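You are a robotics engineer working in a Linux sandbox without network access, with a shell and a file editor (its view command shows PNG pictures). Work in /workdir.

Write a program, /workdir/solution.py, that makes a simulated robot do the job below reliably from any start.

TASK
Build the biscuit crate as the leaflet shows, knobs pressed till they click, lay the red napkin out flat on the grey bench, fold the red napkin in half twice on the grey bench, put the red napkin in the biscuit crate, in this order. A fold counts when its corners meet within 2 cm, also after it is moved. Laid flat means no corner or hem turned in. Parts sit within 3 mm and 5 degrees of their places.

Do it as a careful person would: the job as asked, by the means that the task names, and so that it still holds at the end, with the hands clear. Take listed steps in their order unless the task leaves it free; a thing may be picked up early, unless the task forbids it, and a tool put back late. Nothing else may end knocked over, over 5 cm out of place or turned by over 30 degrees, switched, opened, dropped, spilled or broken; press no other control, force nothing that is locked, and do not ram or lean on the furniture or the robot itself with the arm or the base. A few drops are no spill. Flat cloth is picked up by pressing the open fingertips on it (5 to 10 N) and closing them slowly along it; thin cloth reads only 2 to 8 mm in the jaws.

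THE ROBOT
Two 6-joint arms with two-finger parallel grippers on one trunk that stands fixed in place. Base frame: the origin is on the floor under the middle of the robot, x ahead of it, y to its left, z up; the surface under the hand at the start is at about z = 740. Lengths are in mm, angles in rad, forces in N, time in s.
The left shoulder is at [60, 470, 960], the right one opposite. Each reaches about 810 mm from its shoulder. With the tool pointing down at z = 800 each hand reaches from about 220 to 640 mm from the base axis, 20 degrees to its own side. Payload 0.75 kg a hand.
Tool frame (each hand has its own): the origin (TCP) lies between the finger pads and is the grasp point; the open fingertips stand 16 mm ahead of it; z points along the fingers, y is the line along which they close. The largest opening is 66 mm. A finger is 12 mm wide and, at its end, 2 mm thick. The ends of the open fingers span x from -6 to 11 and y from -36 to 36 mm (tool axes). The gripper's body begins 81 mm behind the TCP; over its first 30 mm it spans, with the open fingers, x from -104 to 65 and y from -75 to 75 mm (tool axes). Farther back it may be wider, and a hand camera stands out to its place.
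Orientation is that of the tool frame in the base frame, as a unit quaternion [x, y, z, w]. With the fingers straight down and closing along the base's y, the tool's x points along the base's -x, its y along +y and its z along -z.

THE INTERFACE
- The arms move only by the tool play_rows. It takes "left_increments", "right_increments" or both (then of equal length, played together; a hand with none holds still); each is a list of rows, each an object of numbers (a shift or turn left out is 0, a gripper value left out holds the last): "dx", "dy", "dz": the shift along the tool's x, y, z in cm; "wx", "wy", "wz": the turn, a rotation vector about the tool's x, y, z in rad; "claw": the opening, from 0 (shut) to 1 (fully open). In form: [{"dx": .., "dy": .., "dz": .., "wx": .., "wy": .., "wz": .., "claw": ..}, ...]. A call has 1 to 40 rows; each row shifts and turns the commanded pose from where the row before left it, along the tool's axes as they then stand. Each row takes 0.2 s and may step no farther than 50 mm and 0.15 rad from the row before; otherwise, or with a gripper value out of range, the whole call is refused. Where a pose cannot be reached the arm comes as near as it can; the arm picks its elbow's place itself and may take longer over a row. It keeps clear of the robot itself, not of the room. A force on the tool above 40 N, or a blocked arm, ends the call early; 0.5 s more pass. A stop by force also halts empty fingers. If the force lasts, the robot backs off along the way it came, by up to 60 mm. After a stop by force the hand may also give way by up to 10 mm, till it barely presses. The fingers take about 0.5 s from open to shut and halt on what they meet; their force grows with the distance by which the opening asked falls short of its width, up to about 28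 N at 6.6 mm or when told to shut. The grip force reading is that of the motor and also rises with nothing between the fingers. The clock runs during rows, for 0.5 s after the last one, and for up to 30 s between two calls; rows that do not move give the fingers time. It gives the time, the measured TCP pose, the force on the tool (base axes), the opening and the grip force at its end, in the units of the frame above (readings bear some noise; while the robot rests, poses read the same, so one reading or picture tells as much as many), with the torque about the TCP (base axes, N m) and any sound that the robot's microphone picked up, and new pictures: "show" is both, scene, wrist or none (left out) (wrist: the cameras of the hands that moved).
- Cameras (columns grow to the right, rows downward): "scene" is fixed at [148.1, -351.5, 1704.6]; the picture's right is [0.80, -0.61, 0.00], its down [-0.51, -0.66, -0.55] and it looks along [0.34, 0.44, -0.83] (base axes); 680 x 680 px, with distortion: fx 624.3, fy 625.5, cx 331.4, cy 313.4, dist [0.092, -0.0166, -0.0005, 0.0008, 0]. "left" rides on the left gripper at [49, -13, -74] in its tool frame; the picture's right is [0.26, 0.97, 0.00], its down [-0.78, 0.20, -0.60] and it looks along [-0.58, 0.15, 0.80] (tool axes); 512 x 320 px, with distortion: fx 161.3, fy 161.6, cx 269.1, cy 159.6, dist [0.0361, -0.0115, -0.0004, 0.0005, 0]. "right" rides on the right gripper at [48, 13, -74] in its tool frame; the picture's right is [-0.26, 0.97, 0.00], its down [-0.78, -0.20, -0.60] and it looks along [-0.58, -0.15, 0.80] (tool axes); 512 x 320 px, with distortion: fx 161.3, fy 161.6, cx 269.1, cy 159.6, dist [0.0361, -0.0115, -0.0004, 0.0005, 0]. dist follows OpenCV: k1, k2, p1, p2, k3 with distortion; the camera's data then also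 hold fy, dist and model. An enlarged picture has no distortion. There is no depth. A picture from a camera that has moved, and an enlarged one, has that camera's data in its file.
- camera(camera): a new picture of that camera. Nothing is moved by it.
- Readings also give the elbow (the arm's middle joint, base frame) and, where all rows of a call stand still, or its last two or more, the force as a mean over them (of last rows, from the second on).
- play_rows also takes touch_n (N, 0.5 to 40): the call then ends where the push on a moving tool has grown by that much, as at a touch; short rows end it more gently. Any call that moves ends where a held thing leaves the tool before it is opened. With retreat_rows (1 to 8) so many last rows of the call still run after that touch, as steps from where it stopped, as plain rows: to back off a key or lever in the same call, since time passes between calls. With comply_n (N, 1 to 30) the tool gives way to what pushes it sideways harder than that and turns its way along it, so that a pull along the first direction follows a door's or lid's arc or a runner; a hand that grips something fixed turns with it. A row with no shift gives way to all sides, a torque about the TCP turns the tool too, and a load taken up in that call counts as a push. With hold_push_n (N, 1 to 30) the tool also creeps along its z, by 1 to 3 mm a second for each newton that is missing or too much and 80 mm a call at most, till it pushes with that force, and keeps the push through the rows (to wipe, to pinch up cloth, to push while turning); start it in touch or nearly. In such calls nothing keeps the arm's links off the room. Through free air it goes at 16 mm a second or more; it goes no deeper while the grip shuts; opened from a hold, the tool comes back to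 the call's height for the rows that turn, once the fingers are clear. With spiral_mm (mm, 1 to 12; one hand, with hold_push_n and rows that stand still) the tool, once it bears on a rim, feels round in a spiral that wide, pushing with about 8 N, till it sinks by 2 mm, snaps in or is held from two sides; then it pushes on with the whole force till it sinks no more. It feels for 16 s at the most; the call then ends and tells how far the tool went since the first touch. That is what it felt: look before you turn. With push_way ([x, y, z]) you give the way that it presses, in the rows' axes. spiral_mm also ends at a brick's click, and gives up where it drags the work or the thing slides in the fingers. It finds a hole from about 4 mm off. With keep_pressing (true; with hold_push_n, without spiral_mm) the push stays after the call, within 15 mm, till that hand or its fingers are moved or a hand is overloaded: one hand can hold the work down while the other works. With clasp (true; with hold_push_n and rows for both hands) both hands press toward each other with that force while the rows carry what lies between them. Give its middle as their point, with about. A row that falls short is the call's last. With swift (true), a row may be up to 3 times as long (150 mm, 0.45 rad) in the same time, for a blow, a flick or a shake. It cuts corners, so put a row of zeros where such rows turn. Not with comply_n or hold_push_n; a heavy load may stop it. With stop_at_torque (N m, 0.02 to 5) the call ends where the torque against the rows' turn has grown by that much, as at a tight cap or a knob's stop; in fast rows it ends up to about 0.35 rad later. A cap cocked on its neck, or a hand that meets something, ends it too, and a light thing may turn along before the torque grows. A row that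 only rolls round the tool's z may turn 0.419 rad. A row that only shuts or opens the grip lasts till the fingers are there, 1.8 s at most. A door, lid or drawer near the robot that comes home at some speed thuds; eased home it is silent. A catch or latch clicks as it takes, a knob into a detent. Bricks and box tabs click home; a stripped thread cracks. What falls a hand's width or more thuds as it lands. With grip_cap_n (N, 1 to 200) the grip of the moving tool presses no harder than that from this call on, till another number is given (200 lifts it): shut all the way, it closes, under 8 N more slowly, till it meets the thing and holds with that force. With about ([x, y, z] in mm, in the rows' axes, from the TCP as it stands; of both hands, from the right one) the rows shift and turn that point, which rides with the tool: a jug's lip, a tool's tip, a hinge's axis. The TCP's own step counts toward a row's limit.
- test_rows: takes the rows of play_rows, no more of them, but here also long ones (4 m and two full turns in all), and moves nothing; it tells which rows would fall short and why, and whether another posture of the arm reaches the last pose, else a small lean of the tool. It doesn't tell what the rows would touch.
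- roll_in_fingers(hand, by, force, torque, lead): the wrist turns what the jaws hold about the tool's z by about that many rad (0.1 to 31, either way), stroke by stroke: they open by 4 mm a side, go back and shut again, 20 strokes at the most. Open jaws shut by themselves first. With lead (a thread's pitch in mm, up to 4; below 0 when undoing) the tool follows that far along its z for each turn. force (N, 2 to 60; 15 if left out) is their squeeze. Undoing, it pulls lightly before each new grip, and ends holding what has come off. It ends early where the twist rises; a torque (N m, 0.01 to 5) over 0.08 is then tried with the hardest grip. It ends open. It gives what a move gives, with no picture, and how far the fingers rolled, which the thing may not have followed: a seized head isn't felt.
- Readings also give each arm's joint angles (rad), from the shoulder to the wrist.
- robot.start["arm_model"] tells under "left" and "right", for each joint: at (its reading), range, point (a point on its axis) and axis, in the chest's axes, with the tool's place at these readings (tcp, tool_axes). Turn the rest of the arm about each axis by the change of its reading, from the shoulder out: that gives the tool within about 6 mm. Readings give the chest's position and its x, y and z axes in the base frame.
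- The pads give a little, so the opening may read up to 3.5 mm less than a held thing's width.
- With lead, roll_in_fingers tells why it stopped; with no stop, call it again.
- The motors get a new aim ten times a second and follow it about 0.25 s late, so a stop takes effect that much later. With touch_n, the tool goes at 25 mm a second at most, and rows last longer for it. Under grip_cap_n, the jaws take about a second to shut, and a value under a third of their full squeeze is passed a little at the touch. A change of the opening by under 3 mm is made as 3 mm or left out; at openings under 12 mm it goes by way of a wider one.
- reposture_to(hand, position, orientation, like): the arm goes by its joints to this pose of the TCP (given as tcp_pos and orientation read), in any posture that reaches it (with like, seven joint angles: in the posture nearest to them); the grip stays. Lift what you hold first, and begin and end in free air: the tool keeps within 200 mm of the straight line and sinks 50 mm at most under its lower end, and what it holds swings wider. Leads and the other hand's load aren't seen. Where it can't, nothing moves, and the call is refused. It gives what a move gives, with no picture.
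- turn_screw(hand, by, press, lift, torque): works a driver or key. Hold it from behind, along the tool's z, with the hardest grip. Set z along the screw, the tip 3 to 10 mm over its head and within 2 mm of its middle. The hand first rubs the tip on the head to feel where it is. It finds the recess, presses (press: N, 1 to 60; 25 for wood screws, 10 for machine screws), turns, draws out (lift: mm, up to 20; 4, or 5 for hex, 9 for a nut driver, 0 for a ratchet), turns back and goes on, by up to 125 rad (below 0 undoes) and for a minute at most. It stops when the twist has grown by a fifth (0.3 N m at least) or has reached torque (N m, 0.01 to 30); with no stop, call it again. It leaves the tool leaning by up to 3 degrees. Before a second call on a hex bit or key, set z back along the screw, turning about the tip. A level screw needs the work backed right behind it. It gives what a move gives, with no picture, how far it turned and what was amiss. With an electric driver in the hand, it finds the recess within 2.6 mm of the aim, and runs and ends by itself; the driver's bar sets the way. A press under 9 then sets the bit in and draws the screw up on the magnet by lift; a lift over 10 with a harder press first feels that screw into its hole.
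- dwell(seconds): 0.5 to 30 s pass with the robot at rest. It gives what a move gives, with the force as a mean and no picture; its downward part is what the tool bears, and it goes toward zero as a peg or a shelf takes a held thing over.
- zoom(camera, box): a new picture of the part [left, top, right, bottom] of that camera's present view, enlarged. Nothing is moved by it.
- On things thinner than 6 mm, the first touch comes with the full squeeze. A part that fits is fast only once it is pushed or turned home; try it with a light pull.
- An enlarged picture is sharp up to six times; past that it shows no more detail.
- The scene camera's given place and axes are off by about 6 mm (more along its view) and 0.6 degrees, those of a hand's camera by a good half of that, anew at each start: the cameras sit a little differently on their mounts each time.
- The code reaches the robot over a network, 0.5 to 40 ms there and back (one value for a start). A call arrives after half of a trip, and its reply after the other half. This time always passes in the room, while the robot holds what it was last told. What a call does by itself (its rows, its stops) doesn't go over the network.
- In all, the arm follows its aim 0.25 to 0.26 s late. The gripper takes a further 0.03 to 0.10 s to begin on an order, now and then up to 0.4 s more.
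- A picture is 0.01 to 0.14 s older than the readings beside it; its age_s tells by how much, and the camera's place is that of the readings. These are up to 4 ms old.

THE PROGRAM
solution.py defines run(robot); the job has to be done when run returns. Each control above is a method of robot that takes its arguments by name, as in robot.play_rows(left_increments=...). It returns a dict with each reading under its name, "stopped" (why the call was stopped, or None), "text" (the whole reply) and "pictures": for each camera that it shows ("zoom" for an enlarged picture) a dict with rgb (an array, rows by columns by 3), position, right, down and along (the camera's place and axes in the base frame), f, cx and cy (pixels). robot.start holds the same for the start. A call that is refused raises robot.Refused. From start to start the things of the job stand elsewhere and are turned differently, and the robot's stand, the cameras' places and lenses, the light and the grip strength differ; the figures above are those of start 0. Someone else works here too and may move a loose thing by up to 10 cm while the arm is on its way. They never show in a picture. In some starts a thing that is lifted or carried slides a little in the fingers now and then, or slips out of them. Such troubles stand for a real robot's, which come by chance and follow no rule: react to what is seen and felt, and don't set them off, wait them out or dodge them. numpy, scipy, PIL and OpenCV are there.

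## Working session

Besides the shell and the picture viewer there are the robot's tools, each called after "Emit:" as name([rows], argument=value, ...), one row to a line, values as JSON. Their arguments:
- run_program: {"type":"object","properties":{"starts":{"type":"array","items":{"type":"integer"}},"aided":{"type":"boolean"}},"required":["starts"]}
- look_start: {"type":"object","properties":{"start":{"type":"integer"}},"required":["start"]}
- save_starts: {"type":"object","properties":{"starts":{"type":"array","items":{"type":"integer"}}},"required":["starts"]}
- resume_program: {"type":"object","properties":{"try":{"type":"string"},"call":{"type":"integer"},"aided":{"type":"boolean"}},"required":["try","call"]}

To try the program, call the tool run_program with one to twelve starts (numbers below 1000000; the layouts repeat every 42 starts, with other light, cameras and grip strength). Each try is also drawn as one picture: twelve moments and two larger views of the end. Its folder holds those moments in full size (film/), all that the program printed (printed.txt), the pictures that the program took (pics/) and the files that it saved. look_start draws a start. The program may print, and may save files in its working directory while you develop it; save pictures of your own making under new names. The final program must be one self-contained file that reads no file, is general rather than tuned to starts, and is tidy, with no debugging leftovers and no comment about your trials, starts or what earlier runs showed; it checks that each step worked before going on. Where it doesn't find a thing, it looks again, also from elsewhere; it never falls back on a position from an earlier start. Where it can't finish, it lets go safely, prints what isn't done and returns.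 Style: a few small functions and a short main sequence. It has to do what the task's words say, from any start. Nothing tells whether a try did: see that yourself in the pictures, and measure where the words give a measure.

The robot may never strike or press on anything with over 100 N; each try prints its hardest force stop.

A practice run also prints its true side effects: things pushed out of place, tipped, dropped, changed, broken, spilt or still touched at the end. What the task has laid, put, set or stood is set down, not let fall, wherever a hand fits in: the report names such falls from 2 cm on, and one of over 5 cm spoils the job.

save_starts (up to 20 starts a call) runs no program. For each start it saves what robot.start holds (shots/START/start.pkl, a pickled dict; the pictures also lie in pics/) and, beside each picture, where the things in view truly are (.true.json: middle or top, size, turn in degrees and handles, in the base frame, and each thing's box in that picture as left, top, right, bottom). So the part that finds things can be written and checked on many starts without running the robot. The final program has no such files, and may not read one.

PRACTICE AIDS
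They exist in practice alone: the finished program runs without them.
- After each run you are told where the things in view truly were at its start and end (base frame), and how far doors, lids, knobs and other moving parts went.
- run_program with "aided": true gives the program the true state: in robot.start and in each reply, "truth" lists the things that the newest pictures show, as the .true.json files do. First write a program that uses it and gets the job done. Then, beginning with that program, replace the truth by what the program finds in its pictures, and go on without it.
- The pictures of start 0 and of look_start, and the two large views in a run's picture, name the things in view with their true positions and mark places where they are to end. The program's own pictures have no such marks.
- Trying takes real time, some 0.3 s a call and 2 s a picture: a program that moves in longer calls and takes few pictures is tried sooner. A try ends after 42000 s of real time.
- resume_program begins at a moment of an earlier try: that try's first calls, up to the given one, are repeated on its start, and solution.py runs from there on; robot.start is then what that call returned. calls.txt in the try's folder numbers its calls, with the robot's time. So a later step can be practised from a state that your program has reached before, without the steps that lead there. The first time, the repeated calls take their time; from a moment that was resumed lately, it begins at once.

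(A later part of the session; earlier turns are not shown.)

View /workdir/tmp/m.jpg

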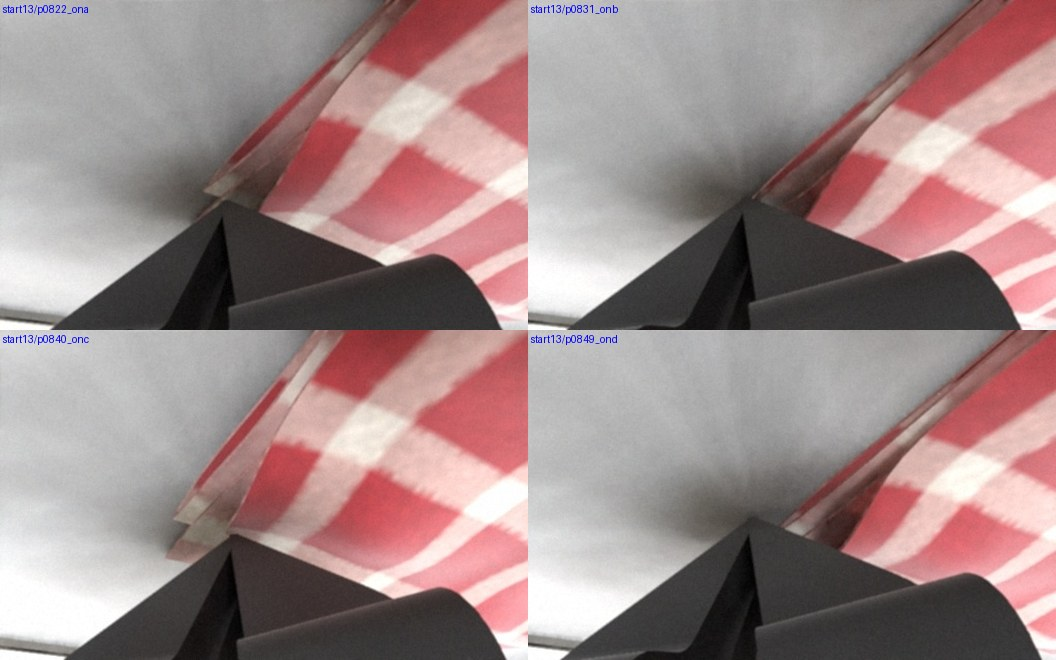

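```bash
cd /workdir; ls; ls lib exp; cat lib/o_fold.py; cat lib/p_main.py
```

```text
exp
exp0.py
fake.py
last.sh
lastn.sh
lg.sh
lib
lib_v1
lib_v10
lib_v11
lib_v12
lib_v13
lib_v14
lib_v15
lib_v16
lib_v17
lib_v2
lib_v3
lib_v4
lib_v5
lib_v6
lib_v7
lib_v8
lib_v9
lk.py
load.py
lr.sh
mk.sh
mock.py
montage.py
pics
runs
shots
show.py
solution.py
start0
strip.py
sub.py
t1.py
t10.py
t11.py
t12.py
t13.py
t14.py
t15.py
t16.py
t17.py
t18.py
t19.py
t2.py
t20.py
t21.py
t22.py
t23.py
t24.py
t25.py
t26.py
t27.py
t28.py
t29.py
t3.py
t30.py
t31.py
t32.py
t33.py
t34.py
t35.py
t36.py
t4.py
t5.py
t6.py
t7.py
t8.py
t9.py
tmp
exp:
asm.py
cl.py
cl2.py
cloth.py
d_all.py
d_away.py
d_b.py
d_c.py
d_close.py
d_e.py
d_f2.py
d_f3.py
d_g.py
d_in.py
d_k.py
d_l.py
d_m.py
d_p.py
d_p1.py
d_p2.py
d_s.py
d_sc.py
d_t.py
d_v.py
d_w.py
e1.py
e10.py
e2.py
e3.py
e4.py
e5.py
e6.py
e7.py
e8.py
e9.py
f1.py
f2.py
fp.py
fs.py
ft.py
full.py
g1.py
n1.py
n10.py
n11.py
n12.py
n13.py
n14.py
n2.py
n3.py
n4.py
n5.py
n6.py
n7.py
n8.py
n9.py
prelude.py
r1.py
r2.py
r3.py
r4.py
s1.py
s2.py
s3.py
s4.py
s5.py
s6.py
s7.py
s8.py
t1.py
u0.py
u1.py
u2.py
u3.py
u4.py
u5.py
v1.py
w1.py
w2.py
w3.py
wr.py
x_f0.py
x_f1.py
x_f2.py
x_iron.py
z.py
z1.py
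z2.py
z3.py
zz.py

lib:
a_geom.py
base0.py
c_eye.py
d_shape.py
dev.py
e_fit.py
f_parts.py
g_arm.py
h_cell.py
i_find.py
j_crate.py
k_knobs.py
l_napkin.py
m_hold.py
n_flat.py
o_fold.py
p_main.py


# ---------------------------------------------------------------- folding the napkin and putting it in

STRIP_AT = frame(MIDDLE + 5 * X, turn(Z, 90))      # x points from the hems to the crease
TIP_AT = np.array([490, -115, BENCH + 1])          # where the right hand can stand upright on the folded napkin's loose corner
CRATE_ASIDE = frame([378, -402, BENCH], turn(Z, -3))


def neat(look, layers):
    """Whether the napkin lies as one rectangle of the size that so many layers make, with the squares of its top layer in their rows."""
    places = look.squares(0.42)
    if len(places) < 8:
        return False
    corners = look.box()
    excess = np.sort(np.linalg.norm(corners - np.roll(corners, 1, axis=0), axis=1)) - SIDE / np.array([2, 2, layers / 2, layers / 2])
    numbers, steps = grid_of(places)
    bends = places - numbers @ steps
    regular = len(np.unique(numbers[np.linalg.norm(bends - np.median(bends, axis=0), axis=1) < 9], axis=0))
    log('NEAT', layers, excess, 'squares', len(places), 'regular', regular, np.sort(np.linalg.norm(bends - np.median(bends, axis=0), axis=1))[-6:])
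    if ORACLE[0] is not None: return ORACLE[0] #D
    return regular >= 64 / layers - 2 and np.all(excess > -12) and np.all(excess < [14, 16, 20, 26])


def laid_corners(cell, layers):
    """The corners of the napkin, which has to lie neatly folded."""
    look = find_napkin(cell, (450, 0), 290)
    gaps(cell.robot, 'laid%d' % layers, layers)
    if not neat(look, layers):
        raise Failed("the napkin is not neatly folded")
    return look.box()


def pinch_middle(cell, corners):
    """Pinches up a ridge across the middle of the flat napkin, with a hand at each end of it. False if the hands get no hold."""
    ends, stances = np.array([corners[2:].mean(0), corners[:2].mean(0)]), {}
    across = unit(ends[0] - ends[1])
    for arm, end in zip(cell.arms, ends):
        side = side_of(arm)
        _, stances[arm], arm.inner = footing(cell, arm, end - 20 * side * across, heading(across) - 90, 44, [side], -side * np.arange(0.1, 0.65, 0.1))
        if stances[arm] is None:
            raise Failed("the napkin is out of reach")
        swing_over(arm, posed(stances[arm]), HOVER)
    nip(stances, 44, 2)
    gaps(cell.robot, 'pinched')
    return got_hold(*stances)


def lay_double(cell):
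    """Lifts the ridge till both halves hang side by side in front of the bench, and draws them on to it over the edge."""
    starts = {arm: stance_of(arm) for arm in cell.arms}
    span = np.linalg.norm(np.subtract(*starts.values())[:2])
    lean = lambda arm, k: tipped(side_of(arm) * Y, 0.1) + tipped(X, 0.5 * k)
    route = lambda *stops: {arm: [holding(arm, [x, side_of(arm) * span / 2, BENCH + up], 0, lean(arm, k)) for x, up, k in stops] for arm in starts}
    glide({arm: [moved(start, 140 * Z)] for arm, start in starts.items()}, 12, 0)
    glide(route((330, 200, 0), (210, 200, 0)), 16, 4)
    gaps(cell.robot, 'hung')
    glide(route((210, 110, 0), (255, 70, 0), (330, 40, 0.4), (420, 24, 1), (440, 17, 1)), 11, 2)
    gaps(cell.robot, 'down')
    peek(cell.arms, 'down')
    glide({arm: [moved(stance_of(arm), [8, 0, 3])] for arm in cell.arms}, 3, 2, 24, grip_cap_n=200)
    glide({arm: [eased(arm, moved(stance_of(arm), [22, 0, up])) for up in (18, 90)] for arm in cell.arms}, 10)
    gaps(cell.robot, 'out')


def fold_once(cell):
    if not any(pinch_middle(cell, lay_flat(cell)) for _ in range(4)):
        raise Failed("the napkin is not folded")
    lay_double(cell)


def strip_pose(corners):
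    sides = corners - np.roll(corners, 1, axis=0)
    return frame(corners.mean(0), turn(Z, wrap(heading(max(sides, key=np.linalg.norm)) + 45, 180) + 45))


def turn_strip(cell, start):
    """Turns the once folded napkin on the bench till one of its ends is toward the robot and its crease is on the left."""
    poses = [nudged(start, np.repeat([min(2 * k, 1), k], 3) * gap(start, STRIP_AT)) @ np.diag([1, 1 + 0.02 * k, 1, 1]) for k in np.linspace(0, 1, 11)]
    slide({arm: [eased(arm, np.r_[apply(T, spot)[:2], BENCH + 3, tipped(side_of(arm) * Y, 0.28), yaw + heading(T[:, 0])]) for T in poses]
           for arm, spot, yaw in ((cell.left, (30, 120, 0), -45), (cell.right, (0, -110, 0), -90))})


def turn_over(cell, corners):
    """Takes the near end of the once folded napkin with both hands, and lays it on the far end. False if the hands get no hold."""
    inward, inset = heading(corners[1:3].mean(0) - corners.mean(0)), 26 * unit(corners[3] - corners[0])
    ends = {cell.left: corners[[3, 2]] - inset, cell.right: corners[:2] + inset}
    if not scoop(cell, {arm: (end[0], inward) for arm, end in ends.items()}, 48, 2, {arm: -side_of(arm) for arm in ends},
                 {arm: -side_of(arm) * np.arange(0.3, 0.65, 0.1) for arm in ends}) or not got_hold(*ends):
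        return False
    gaps(cell.robot, 'scooped')
    route = lambda *stops: {arm: [holding(arm, far + along * level(inward) + up * Z, inward, tipped(side_of(arm) * Y, 0.3)) for along, up in stops]
                            for arm, (_, far) in ends.items()}
    glide(route((-280, 45), (-235, 85), (-172, 105), (-116, 75), (-92, 52)), 10, 2)
    gaps(cell.robot, 'apex')
    for arm, end in ends.items():    # the napkin has crept while it was taken up
        edge = look_with(cell, arm, end[1], 60).edge(end[1], inward + 180)
        log('   far edge', end[1], edge)
        end[1] = end[1] - 10 * level(inward) if edge is None else edge
    glide(route((-60, 35), (-40, 20)), 10, 2)
    gaps(cell.robot, 'down')
    peek(ends, 'down')
    roll_out(cell.arms, inward, 34, 44)
    gaps(cell.robot, 'out')
    return True


def fold_again(cell):
    for _ in range(7):
        corners = laid_corners(cell, 2)
        log('strip', deg(gap(STRIP_AT, strip_pose(corners))))
        if np.any(np.abs(gap(STRIP_AT, strip_pose(corners))[[0, 1, 5]]) > [10, 24, 0.09]):
            turn_strip(cell, strip_pose(corners))
        elif turn_over(cell, corners):
            return
    raise Failed("the napkin is not folded twice")


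def draw_near(arm, corners, by):
    """Slides the folded napkin over the bench by its leading corner."""
    lead = max(corners, key=lambda corner: corner @ by)
    spot = lead + 42 * unit(corners.mean(0) - lead) + 3 * Z
    slide({arm: [holding(arm, spot + k * by, heading(lead - arm.shoulder) + 90 * arm.inner) for k in np.linspace(0, 1, 5)]})


def lift_folded(cell, corners):
    """Lifts the folded napkin with the right hand by the corner where its four corners meet. False if a layer stays behind."""
    arm, tip, inward = cell.right, corners[1], heading(corners[3] - corners[1])
    if not (scoop(cell, {arm: (tip, inward)}, 50, 4, {arm: 1}, {arm: [0]}) and got_hold(arm)):
        return False
    gaps(cell.robot, 'scooped')
    start = stance_of(arm)[:3]
    route = lambda *stops: {arm: [holding(arm, start + along * level(inward) + up * Z, inward) for along, up in stops]}
    glide(route((14, 30)), 8, 2)
    look, behind = look_with(cell, arm, tip, 60), patch(frame(tip + 20 * level(inward), turn(Z, inward)), 7)
    gaps(cell.robot, 'peeled')
    log('BEHIND', float(sample(look.dye, behind).mean()), float(sample(look.free, behind).mean()))
    if sample(look.dye, behind).mean() > 0.3:
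        glide(route((0, -2)), 8, 2)
        roll_out([arm], inward + 180, 8, 44)
        return False
    glide(route((25, 60), (110, 180), (120, 290)))
    return True


def take_folded(cell):
    for _ in range(6):
        corners = laid_corners(cell, 4)
        by = TIP_AT - corners[1]
        if np.linalg.norm(by) > 50:
            draw_near(cell.right, corners, by)
        elif lift_folded(cell, corners):
            return
    raise Failed("the folded napkin is not taken up")


def put_in(cell):
    """Lays the hanging napkin down from one corner of the crate toward the opposite one."""
    arm = cell.right
    inward = lambda: heading(cell.base.T[:, 0]) + 135
    route = lambda *stops: {arm: [holding(arm, cell.base.T[:3, 3] + along * level(inward()) + (FLOOR + up) * Z, inward()) for along, up in stops]}
    take_folded(cell)
    gaps(cell.robot, 'hang')
    glide(route((60, 325)))
    watch_from(cell, 100)
    find_crate(cell)
    glide(route((60, 325), (85, 220)), 14, 3)
    glide(route((85, 190), (50, 140), (5, 88), (-36, 46), (-56, 22)), 8, 2)
    gaps(cell.robot, 'laid', cam='right')
    peek([arm], 'laid', 70)
    roll_out([arm], inward() + 180, 8, 44, 180)
    park(cell.left)


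def look_in_crate(cell):
    back_off([cell.right], 180)
    return look_over(cell, cell.right, cell.base.T[:3, 3], 140, FLOOR + 3)


def wipe(arm, tip, inward):
    """Feels how high the folded napkin lies, and passes just over it to its loose corner, which lays a curled tip down."""
    start = holding(arm, tip + 45 * level(inward), inward)
    swing_over(arm, posed(start), BENCH + 180)
    glide({arm: [moved(start, 40 * Z)]}, 14, 0, 0)
    come_near({arm: start}, 0)
    touch({arm: start})
    top = moved(start, ((arm.pose @ TIPS)[2, 3] - start[2]) * Z)
    log('  wipe at', top[2] - start[2])
    glide({arm: [moved(top, 6 * Z)]}, 3, 1)
    arm.settle()
    glide({arm: [moved(top, 4 * Z - 40 * level(inward))]}, 4)
    rep(arm, '  wiped')
    lift_off([arm], 40)


def tidy_in_crate(cell):
    """Wipes down the corners by which the napkin was held, and checks that it is still neatly folded."""
    arm, look = cell.right, look_in_crate(cell)
    gaps(cell.robot, 'in', 4, 'right')
    if look.area > 0.15 * SIDE ** 2:
        neat(look, 4) #D
        tip = apply(cell.base.T, np.clip(apply(inv(cell.base.T), look.box()[1]), -72, 72)) + (FLOOR + 3) * Z
        wipe(arm, tip, heading(cell.base.T[:, 0]) + 135)
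        look = look_in_crate(cell)
        gaps(cell.robot, 'stroked', 4, 'right')
    if not neat(look, 4):
        raise Failed("the napkin does not lie folded in the crate")


def take_out(cell):
    """Sees to it that the napkin is not in the crate."""
    for _ in range(6):
        look = look_in_crate(cell)
        inside = look.points[np.abs(apply(inv(cell.base.T), look.points)[:, :2]).max(1) < 110]
        if len(inside) * DOT ** 2 < 0.03 * SIDE ** 2:
            return
        spot = 0.6 * cell.base.T[:3, 3] + 0.4 * cell.chance.choice(inside)
        if pluck(cell, cell.right, spot, FLOOR + 2) and got_hold(cell.right):
            trail(cell.right, (320, 150), (500, -150))
            let_go(cell.right)


# ---------------------------------------------------------------- the job

def free_hands(cell):
    """Sets down whatever the hands hold, and takes them clear."""
    room_over = relief(cell.things)
    for arm in cell.arms:
        for elsewhere in (False, True):
            with contextlib.suppress(Failed, cell.robot.Refused):
                if 1 < arm.width < 27 and arm.squeeze > 0.25:
                    if elsewhere:
                        arm.swing(frame([400, 330 * side_of(arm), CARRY + 25], pointing_down()))
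                    spare = room_over(apply(arm.goal, hand_points(arm.width))) - 26
                    glide({arm: [at_height(arm, stance_of(arm)[2] - BENCH - max(spare, 0))]}, 10)
                break
        with contextlib.suppress(Failed, cell.robot.Refused):
            any(arm.play([arm.goal] * 3, max(arm.width, 36), grip_cap_n=200) for _ in range(2))
            back_off([arm], 170)
    for arm in cell.arms:
        with contextlib.suppress(Failed, cell.robot.Refused):
            park(arm)


def persist(cell, step, tries, undo=None):
    """Does a step. After a failure it frees the hands, undoes what is in the way, and begins the step anew."""
    for attempt in range(tries):
        try:
            if attempt and undo:
                undo(cell)
            return step(cell)
        except (Failed, cell.robot.Refused) as reason:
            log('RETRY', step.__name__, reason)
            if attempt == tries - 1 or not cell.has_time():
                raise
            free_hands(cell)


def build_crate(cell):
    parts = survey(cell)
    for arm in cell.arms:
        calibrate(cell, arm, cell.base)
        park(arm)
    persist(cell, put_aside, 3)
    move_crate(cell, cell.left, CRATE_AT, 9)
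    if len(cell.right.sightings) < 4:    # the base stood too far from that arm
        watch_from(cell, 100)
        find_crate(cell)
        park(cell.left)
        calibrate(cell, cell.right, cell.base)
    build_walls(cell, parts)
    checkpoint(cell, 'walls')
    persist(cell, fit_knobs, 3)


def make_room(cell):
    """Moves the crate from between the hands to the right."""
    put_aside(cell)
    if cell.base.T[1, 3] > CRATE_AT[1, 3]:
        keep_in_reach(cell)
    move_crate(cell, cell.right, CRATE_ASIDE, 13)


def stow_napkin(cell):
    fold_once(cell)
    checkpoint(cell, 'once')
    fold_again(cell)
    checkpoint(cell, 'twice')
    put_in(cell)
    tidy_in_crate(cell)


def run(robot):
    robot = Spy(robot) #D
    cell = Cell(robot)
    try:
        build_crate(cell)
        checkpoint(cell, 'built')
        persist(cell, make_room, 3)
        checkpoint(cell, 'room')
        persist(cell, stow_napkin, 30, take_out)
        log('DONE')
    except (Failed, robot.Refused) as reason:
        print(f"Not done: {reason}.")
        log('FAILED', reason)
    free_hands(cell)
```

```bash
cd /workdir; cat lib/m_hold.py; cat exp/full.py; cat mk.sh; cat strip.py
```

```text
# ---------------------------------------------------------------- holding the napkin
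# A stance is a tool pose as six numbers that can be blended: the place of the fingertips,
# the hand's lean (a level rotation vector) and its turn about the upright (degrees).

TIPS = frame([3.75, 0, TIP])             # the middle of the fingers' ends, in the tool's frame
HOVER = BENCH + 115
BRINK = 256.0                            # fingertips are set down beyond this, clear of the bench's edge
LEANS = np.arange(-0.72, 0.73, 0.08)
DEPTH = 30.0                             # how much of a single hem a hand takes
GRIPS = {1: 2.0, 2: 2.3, 4: 3.0}         # the opening that holds so many layers without creasing them


def side_of(arm):
    return 1 if arm.side == "left" else -1


def tipped(toward, angle):
    """The lean that takes the hand's body toward a level direction."""
    return angle * np.cross(Z, toward)[:2]


def posed(stance):
    return frame(stance[:3], rotation([*stance[3:5], 0]) @ pointing_down(stance[5])) @ inv(TIPS)


def within_roll(arm, point, yaw, limit=180):
    """The turn about the upright as the wrist has to reach it, with the hand at a point."""
    waist = heading(point - arm.shoulder)
    return waist + np.clip(wrap(yaw - waist), -limit, limit)


def stance_of(arm):
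    axes, point = arm.goal[:3, :3], (arm.goal @ TIPS)[:3, 3]
    lean = unit(np.cross(-Z, axes[:, 2])) * np.arccos(np.clip(-axes[2, 2], -1, 1))
    return np.r_[point, lean[:2], within_roll(arm, point, heading(-rotation(-lean) @ axes[:, 0]))]


def moved(stance, by):
    return stance + np.r_[by, 0, 0, 0]


def eased(arm, stance):
    """The stance with the hand leaning back toward its shoulder as far as the arm needs."""
    def effort(tilt):
        q = arm.posture(posed(stance + tilt * back))
        return np.inf if q is None else strain(q) + 3 * tilt ** 2
    back = np.r_[0, 0, 0, np.cross(level(heading(stance[:3] - arm.shoulder)), Z)]
    return stance + min(np.arange(0, 1.4, 0.06), key=effort) * back


def holding(arm, point, inward, lean=(0, 0)):
    """A stance with the fingertips at a point and the inner finger toward a heading."""
    return eased(arm, np.r_[point, lean, within_roll(arm, np.array(point), inward - 90 * arm.inner, 160)])


def at_height(arm, height):
    now = stance_of(arm)
    return eased(arm, moved(now, (BENCH + height - now[2]) * Z))


def unblocked(arms):
    """After a stop: cloth that shifts in the fingers is no reason to break off, but anything else is."""
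    arm = next(iter(arms))
    if "left the tool" not in arm.stopped:
        raise Failed("a hand has met something")
    return arm


def glide(routes, step=14.0, rest=1, width=None, **options):
    """Takes one or both hands through their stances, in step with each other."""
    paths = {arm: [stance_of(arm)] for arm in routes}
    for stops in zip(*routes.values()):
        changes = [np.abs(stop - path[-1]) for stop, path in zip(stops, paths.values())]
        count = 1 + int(max(max(np.linalg.norm(d[:3]) / step, np.hypot(*d[3:5]) / 0.08, d[5] / 6) for d in changes))
        for stop, path in zip(stops, paths.values()):
            path += list(np.linspace(path[-1], stop, count + 1)[1:])
    paths = {arm: [posed(s) for s in path[1:] + path[-1:] * rest] for arm, path in paths.items()}
    while not play(paths, width, **options):
        arm = unblocked(paths)
        done = np.argmin([np.linalg.norm(gap(arm.pose, T)[:3]) for T in paths[arm]])
        paths = {arm: path[done:] for arm, path in paths.items()}


def bear(arms, force):
    """Has the fingertips, which rest on something, press on it with this force."""
    aims = {}
    for arm in arms:
        start, arm.goal = arm.aim, shifted(arm.goal, (arm.pose[2, 3] - arm.goal[2, 3]) * Z)
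        arm.aims([arm.goal], False)
        step = gap(start, arm.leaning(-force * Z))
        aims[arm] = [nudged(start, k * step) for k in (0, 0.25, 0.5, 0.75, 1, 1)]
    send({arm: [arm.goal] for arm in arms}, aims)


def come_near(stances, width):
    glide({arm: [moved(stance, 12 * Z)] for arm, stance in stances.items()}, width=width)
    for arm in stances:
        arm.settle()


def touch(stances):
    """Sets the fingertips down afresh, wherever they stand."""
    glide({arm: [moved(stance_of(arm), max(stance[2] + 7 - stance_of(arm)[2], 0) * Z), moved(stance, 7 * Z), moved(stance, -5 * Z)]
           for arm, stance in stances.items()}, 3, 2)


def lift_off(arms, height, **options):
    for arm in arms:
        arm.trim = np.zeros(6)
    glide({arm: [moved(stance_of(arm), k ** 1.6 * height * Z) for k in np.linspace(0.2, 1, 6)] for arm in arms}, rest=0, **options)


def back_off(arms, height=100):
    glide({arm: [at_height(arm, max(height, stance_of(arm)[2] - BENCH))] for arm in arms}, 20, 0)


def footing(cell, arm, spot, inward, opening, inners=(1, -1), leans=LEANS, floor=0.0):
    """The easiest way to set both fingertips on the bench round a spot, in line with a heading:
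    its cost, the stance, and which finger is ahead."""
    hand, ways = hand_points(opening), [(np.inf, None, 0)]
    for inner, lean in itertools.product(inners, leans if spot[0] - abs(level(inward)[0]) * opening / 2 > BRINK else ()):
        stance = np.r_[spot[:2], BENCH + floor + 2 + 5 * abs(lean), lean * level(inward)[:2], within_roll(arm, spot, inward - 90 * inner)]
        cost = 4 * lean ** 2 + column(arm, posed(stance), HOVER)[0]
        clear = all(between_hands(shifted(posed(stance), up * Z), cell.other(arm).goal) > 8 for up in (0, 55, 115))
        if cost < ways[-1][0] and clear and cell.room_over(apply(posed(stance), hand[hand[:, 2] < -5])) > 8:
            ways.append((cost, stance, inner))
    return ways[-1]


def tilted(arm, stance, slope):
    """The stance with the inner fingertip raised and the outer one lowered."""
    return stance + np.r_[0, 0, 0, tipped(-arm.inner * level(stance[5] + 90), slope), 0]


def tip_height(arm, finger):
    """How high the inner (1) or the outer (-1) fingertip is."""
    return apply(arm.pose @ TIPS, finger * arm.inner * (arm.width / 2 + 1) * Y)[2]


def straddle(stances, opening, layers):
    """Presses the outer fingertip of each hand on the bench and the inner one on the cloth, having felt how high each is.
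    Gives how much higher the inner one is set."""
    come_near(stances, opening)
    touch({arm: tilted(arm, stance, (3 + 0.7 * layers) / opening) for arm, stance in stances.items()})
    bench = {arm: tip_height(arm, -1) for arm in stances}
    stances = {arm: moved(stance, (bench[arm] - BENCH) * Z) for arm, stance in stances.items()}
    touch({arm: tilted(arm, stance, (0.7 * layers - 2.5) / opening) for arm, stance in stances.items()})
    rises = {arm: np.clip(tip_height(arm, 1) - bench[arm] + (0.7 if layers == 1 else -0.25), 0, 7) for arm in stances}
    touch({arm: tilted(arm, stance, rises[arm] / opening) for arm, stance in stances.items()})
    bear(stances, {1: 6, 2: 14, 4: 10}[layers])
    log('  straddle', *[np.array([bench[a] - BENCH, rises[a] - 0.7, tip_height(a, -1) - bench[a], tip_height(a, 1) - bench[a]]) for a in stances])
    return rises


def set_jaws(arms, width, only=None):
    """Works the fingers, or only those of some hands, while the hands stay as they are.
    Cloth that shifts in the fingers may stop this and end the hands' push, which is then given again."""
    goals, aims = {arm: [arm.goal] for arm in arms}, {arm: arm.aim for arm in arms}
    hold = lambda rows, jaws: send(goals, {arm: [arm.aim] + [aims[arm]] * rows for arm in arms}, width, jaws, grip_cap_n=200)
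    jaws = list(only or arms)
    for _ in range(3):
        if not jaws or hold(1, jaws):
            return
        log('   jaws stopped', width, [arm.width for arm in arms])
        hold(2, [])
        jaws = [arm for arm in jaws if abs(arm.width - max(width, 2)) > 3]


def gather(rises, opening, layers):
    """Nearly shuts each hand with both fingertips kept down, while it drifts toward the inner one."""
    starts = {arm: (tilted(arm, stance_of(arm), -rise / opening), arm.trim) for arm, rise in rises.items()}
    drift, narrowest, last = (0.25, 0.55 * opening, 14) if layers == 1 else (0.5, 10, 7)
    pose = lambda arm, w: posed(moved(tilted(arm, starts[arm][0], rises[arm] / max(w, narrowest)),
                                      (opening - w) * drift * arm.inner * level(starts[arm][0][5] + 90)))
    for _ in range(4):
        widths = np.r_[np.arange(max(arm.width for arm in rises) - 4, last + 2, -4), last]
        for arm in rises:
            arm.trim = starts[arm][1]
        if play({arm: [pose(arm, w) for w in widths] for arm in rises}, widths, False, grip_cap_n=200) or "force" in arm.stopped:
            return


def clamp(arms, width):
    """Shuts the hands on the cloth. A fold that stands across the jaws is let loose once, so that it tips over."""
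    set_jaws(arms, width)
    log('  clamp', [(arm.width, arm.squeeze) for arm in arms])
    for arm in arms:
        if arm.width > max(width, 2) + 4:
            log('  JAM', arm.side, arm.width)
            set_jaws(arms, min(arm.width + 5, OPENING), [arm])
            set_jaws(arms, width, [arm])


def nip(stances, opening, layers):
    """Presses the open fingertips on the cloth and shuts them slowly, so that a ridge rises between them."""
    come_near(stances, opening)
    touch(stances)
    bear(stances, 6)
    for width in np.arange(opening - 4, 12, -4):
        set_jaws(stances, width)
    clamp(stances, GRIPS[layers])
    w = [arm.width for arm in stances] #D
    lift_off(stances, 30, grip_cap_n=2 + 3 * layers)
    log('  PINCHED', w, [arm.width for arm in stances], [arm.squeeze for arm in stances])


def scoop(cell, hems, depth=DEPTH, layers=1, inners=None, leans=None):
    """Takes the napkin by a place on its edge for each hand (given with the heading into the cloth): one finger pins it,
    the other slides in over the bench and pushes the edge up against the first. False if an edge is not there."""
    opening = min(depth + 16, OPENING)

    def plan(arm, point, inners):
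        inward = hems[arm][1]
        spot = point + (depth + 1 - opening / 2) * level(inward)
        cost, stance, arm.inner = footing(cell, arm, spot, inward, opening, inners, leans[arm] if leans else LEANS)
        log('  plan', arm.side, cost, stance, arm.inner)
        return stance

    stances = {arm: plan(arm, hems[arm][0], [inners[arm]] if inners else (1, -1)) for arm in hems}
    if any(stance is None for stance in stances.values()):
        return False
    for arm, stance in stances.items():
        swing_over(arm, posed(stance), HOVER)
    glide({arm: [moved(stance, 55 * Z)] for arm, stance in stances.items()}, 20, 2, OPENING)
    edges = {arm: look_with(cell, arm, hem[0], 60).edge(*hem) for arm, hem in hems.items()}
    log('  edges', *hems.values(), *edges.values())
    stances = {arm: None if edge is None else plan(arm, edge, [arm.inner]) for arm, edge in edges.items()}
    if any(stance is None for stance in stances.values()):
        back_off(hems)
        return False
    gather(straddle(stances, opening, layers), opening, layers)
    peek(hems, 'g', 28)
    clamp(hems, GRIPS[layers])
    w = [arm.width for arm in hems] #D
    lift_off(hems, 24, grip_cap_n=2 + 3 * layers)
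    log('  SCOOPED', depth, w, [arm.width for arm in hems], [arm.squeeze for arm in hems])
    peek(hems, 'up')
    return True


def pluck(cell, arm, spot, floor=0.0):
    """Pinches the napkin up from above. False if the hand cannot get there."""
    ways = (footing(cell, arm, spot, inward, 34, floor=floor) for inward in cell.chance.uniform(0, 180, 4))
    _, stance, arm.inner = min(ways, key=lambda way: way[0])
    if stance is None:
        return False
    swing_over(arm, posed(stance), HOVER + 10 * floor)
    nip({arm: stance}, 34, 1)
    return True


def got_hold(*arms):
    """Whether each of the hands feels cloth between its fingers. If not, they let go."""
    if all(arm.squeeze > 0.25 for arm in arms):
        return True
    let_go(*arms)
    return False


def let_go(*arms):
    """Opens the hands just over the bench, so that what they hold springs out flat."""
    if any(stance_of(arm)[2] > BENCH + 45 for arm in arms):
        glide({arm: [at_height(arm, 28)] for arm in arms}, 10)
    any(play({arm: [arm.goal] * 3 for arm in arms}, 60, grip_cap_n=200) for _ in range(2))
    back_off(arms)


def roll_out(arms, ahead, far, opening=50.0, clear=100):
    """Opens the hands low over the bench while the rear finger goes on toward a heading and tips the held hem over."""
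    shares, paths = np.array([0.1, 0.25, 0.45, 0.7, 1, 1]), {}
    widths = 5 + (opening - 5) * np.minimum(1.5 * shares, 1)
    for arm in arms:
        front = arm.goal[:3, 1] * (arm.goal[:3, 1] @ level(ahead)) * [1, 1, 0]
        paths[arm] = [posed(eased(arm, moved(stance_of(arm), k * (far * level(ahead) + 6 * Z) + w / 2 * front))) for k, w in zip(shares, widths)]
    while not play(paths, widths, grip_cap_n=200):
        unblocked(arms)
        paths, widths = {arm: path[-3:] for arm, path in paths.items()}, widths[-3:]
    back_off(arms, clear)


def slide(routes):
    """Sets the shut fingertips of one or both hands on the napkin, and draws it along through their stances."""
    for arm, route in routes.items():
        swing_over(arm, posed(route[0]), HOVER)
    firsts = {arm: route[0] for arm, route in routes.items()}
    come_near(firsts, 0)
    touch(firsts)
    bear(routes, 1.5)
    glide({arm: [moved(stance, (stance_of(arm)[2] - route[0][2]) * Z) for stance in route[1:]] for arm, route in routes.items()}, 7)
    lift_off(routes, 40)
    back_off(routes)


def stroke(stances, hover=HOVER):
    """Smooths corners down, given a stance on the tip of each: the shut fingertips come out along the diagonal and sink on to the tip."""
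    at = lambda arm, back, up: moved(stances[arm], back * arm.inner * level(stances[arm][5] + 90) + up * Z)
    for arm in stances:
        swing_over(arm, posed(at(arm, 42, 0)), hover)
    come_near({arm: at(arm, 42, 0) for arm in stances}, 0)
    glide({arm: [at(arm, back, up) for back, up in ((42, 6), (22, 4), (8, 1), (4, -2))] for arm in stances}, 5)
    lift_off(stances, 40)
    back_off(stances, hover - BENCH)


PATIENCE = 1900.0; P['oracle'] = 24; PEEK[0] = False
_build, _peek = build_crate, peek
def build_crate(cell):
    P['way'] = 'AB'[int(sum(cell.robot.start['left_tcp_pos']) * 10) % 2]
    try: _build(cell)
    except (Failed, cell.robot.Refused) as e:
        log('BUILD FAILED', e); print('BUILD FAILED', e); free_hands(cell)
_fold = fold
def fold(cell, layers):
    PEEK[0] = True
    try: _fold(cell, layers)
    finally: PEEK[0] = False
_put = put_in
def put_in(cell):
    PEEK[0] = True; P['way'] = 'A' if P['way'] == 'B' else 'B'; log('WAY', P['way'])
    try: _put(cell)
    finally: PEEK[0] = False
    log('STOWED'); print('stowed', CLOCK)
    if CLOCK[0] < PATIENCE - 400: raise Failed('once more')
#!/bin/bash
# usage: mk.sh exp-file
cd /workdir; cat lib/[a-z]_*.py lib/dev.py "$@" > solution.py; python3 -c "import ast;ast.parse(open('solution.py').read())"
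"""Builds the final file from lib/, leaving out the development lines."""
import ast, glob, re, sys
src = ''.join(open(f).read() for f in sorted(glob.glob('/workdir/lib/[a-z]_*.py')))
DEV = {'log', 'draw', 'draw_look', 'rep', 'nap', 'gaps', 'peek', 'snap', 'checkpoint', 'zoomed'}
drop = set()
for node in ast.walk(ast.parse(src)):
    if isinstance(node, ast.Expr) and isinstance(node.value, ast.Call) and getattr(node.value.func, 'id', '') in DEV:
        drop |= set(range(node.lineno, node.end_lineno + 1))
out = ''.join(l for i, l in enumerate(src.splitlines(True), 1) if i not in drop and not l.rstrip().endswith('#D'))
ast.parse(out)
open(sys.argv[1], 'w').write(out)
print(len(out.splitlines()), 'lines; left over:', re.findall(r'\b(?:%s|P|CLOCK|ORACLE|Spy|deg)[(\[.]' % '|'.join(DEV), out))
```

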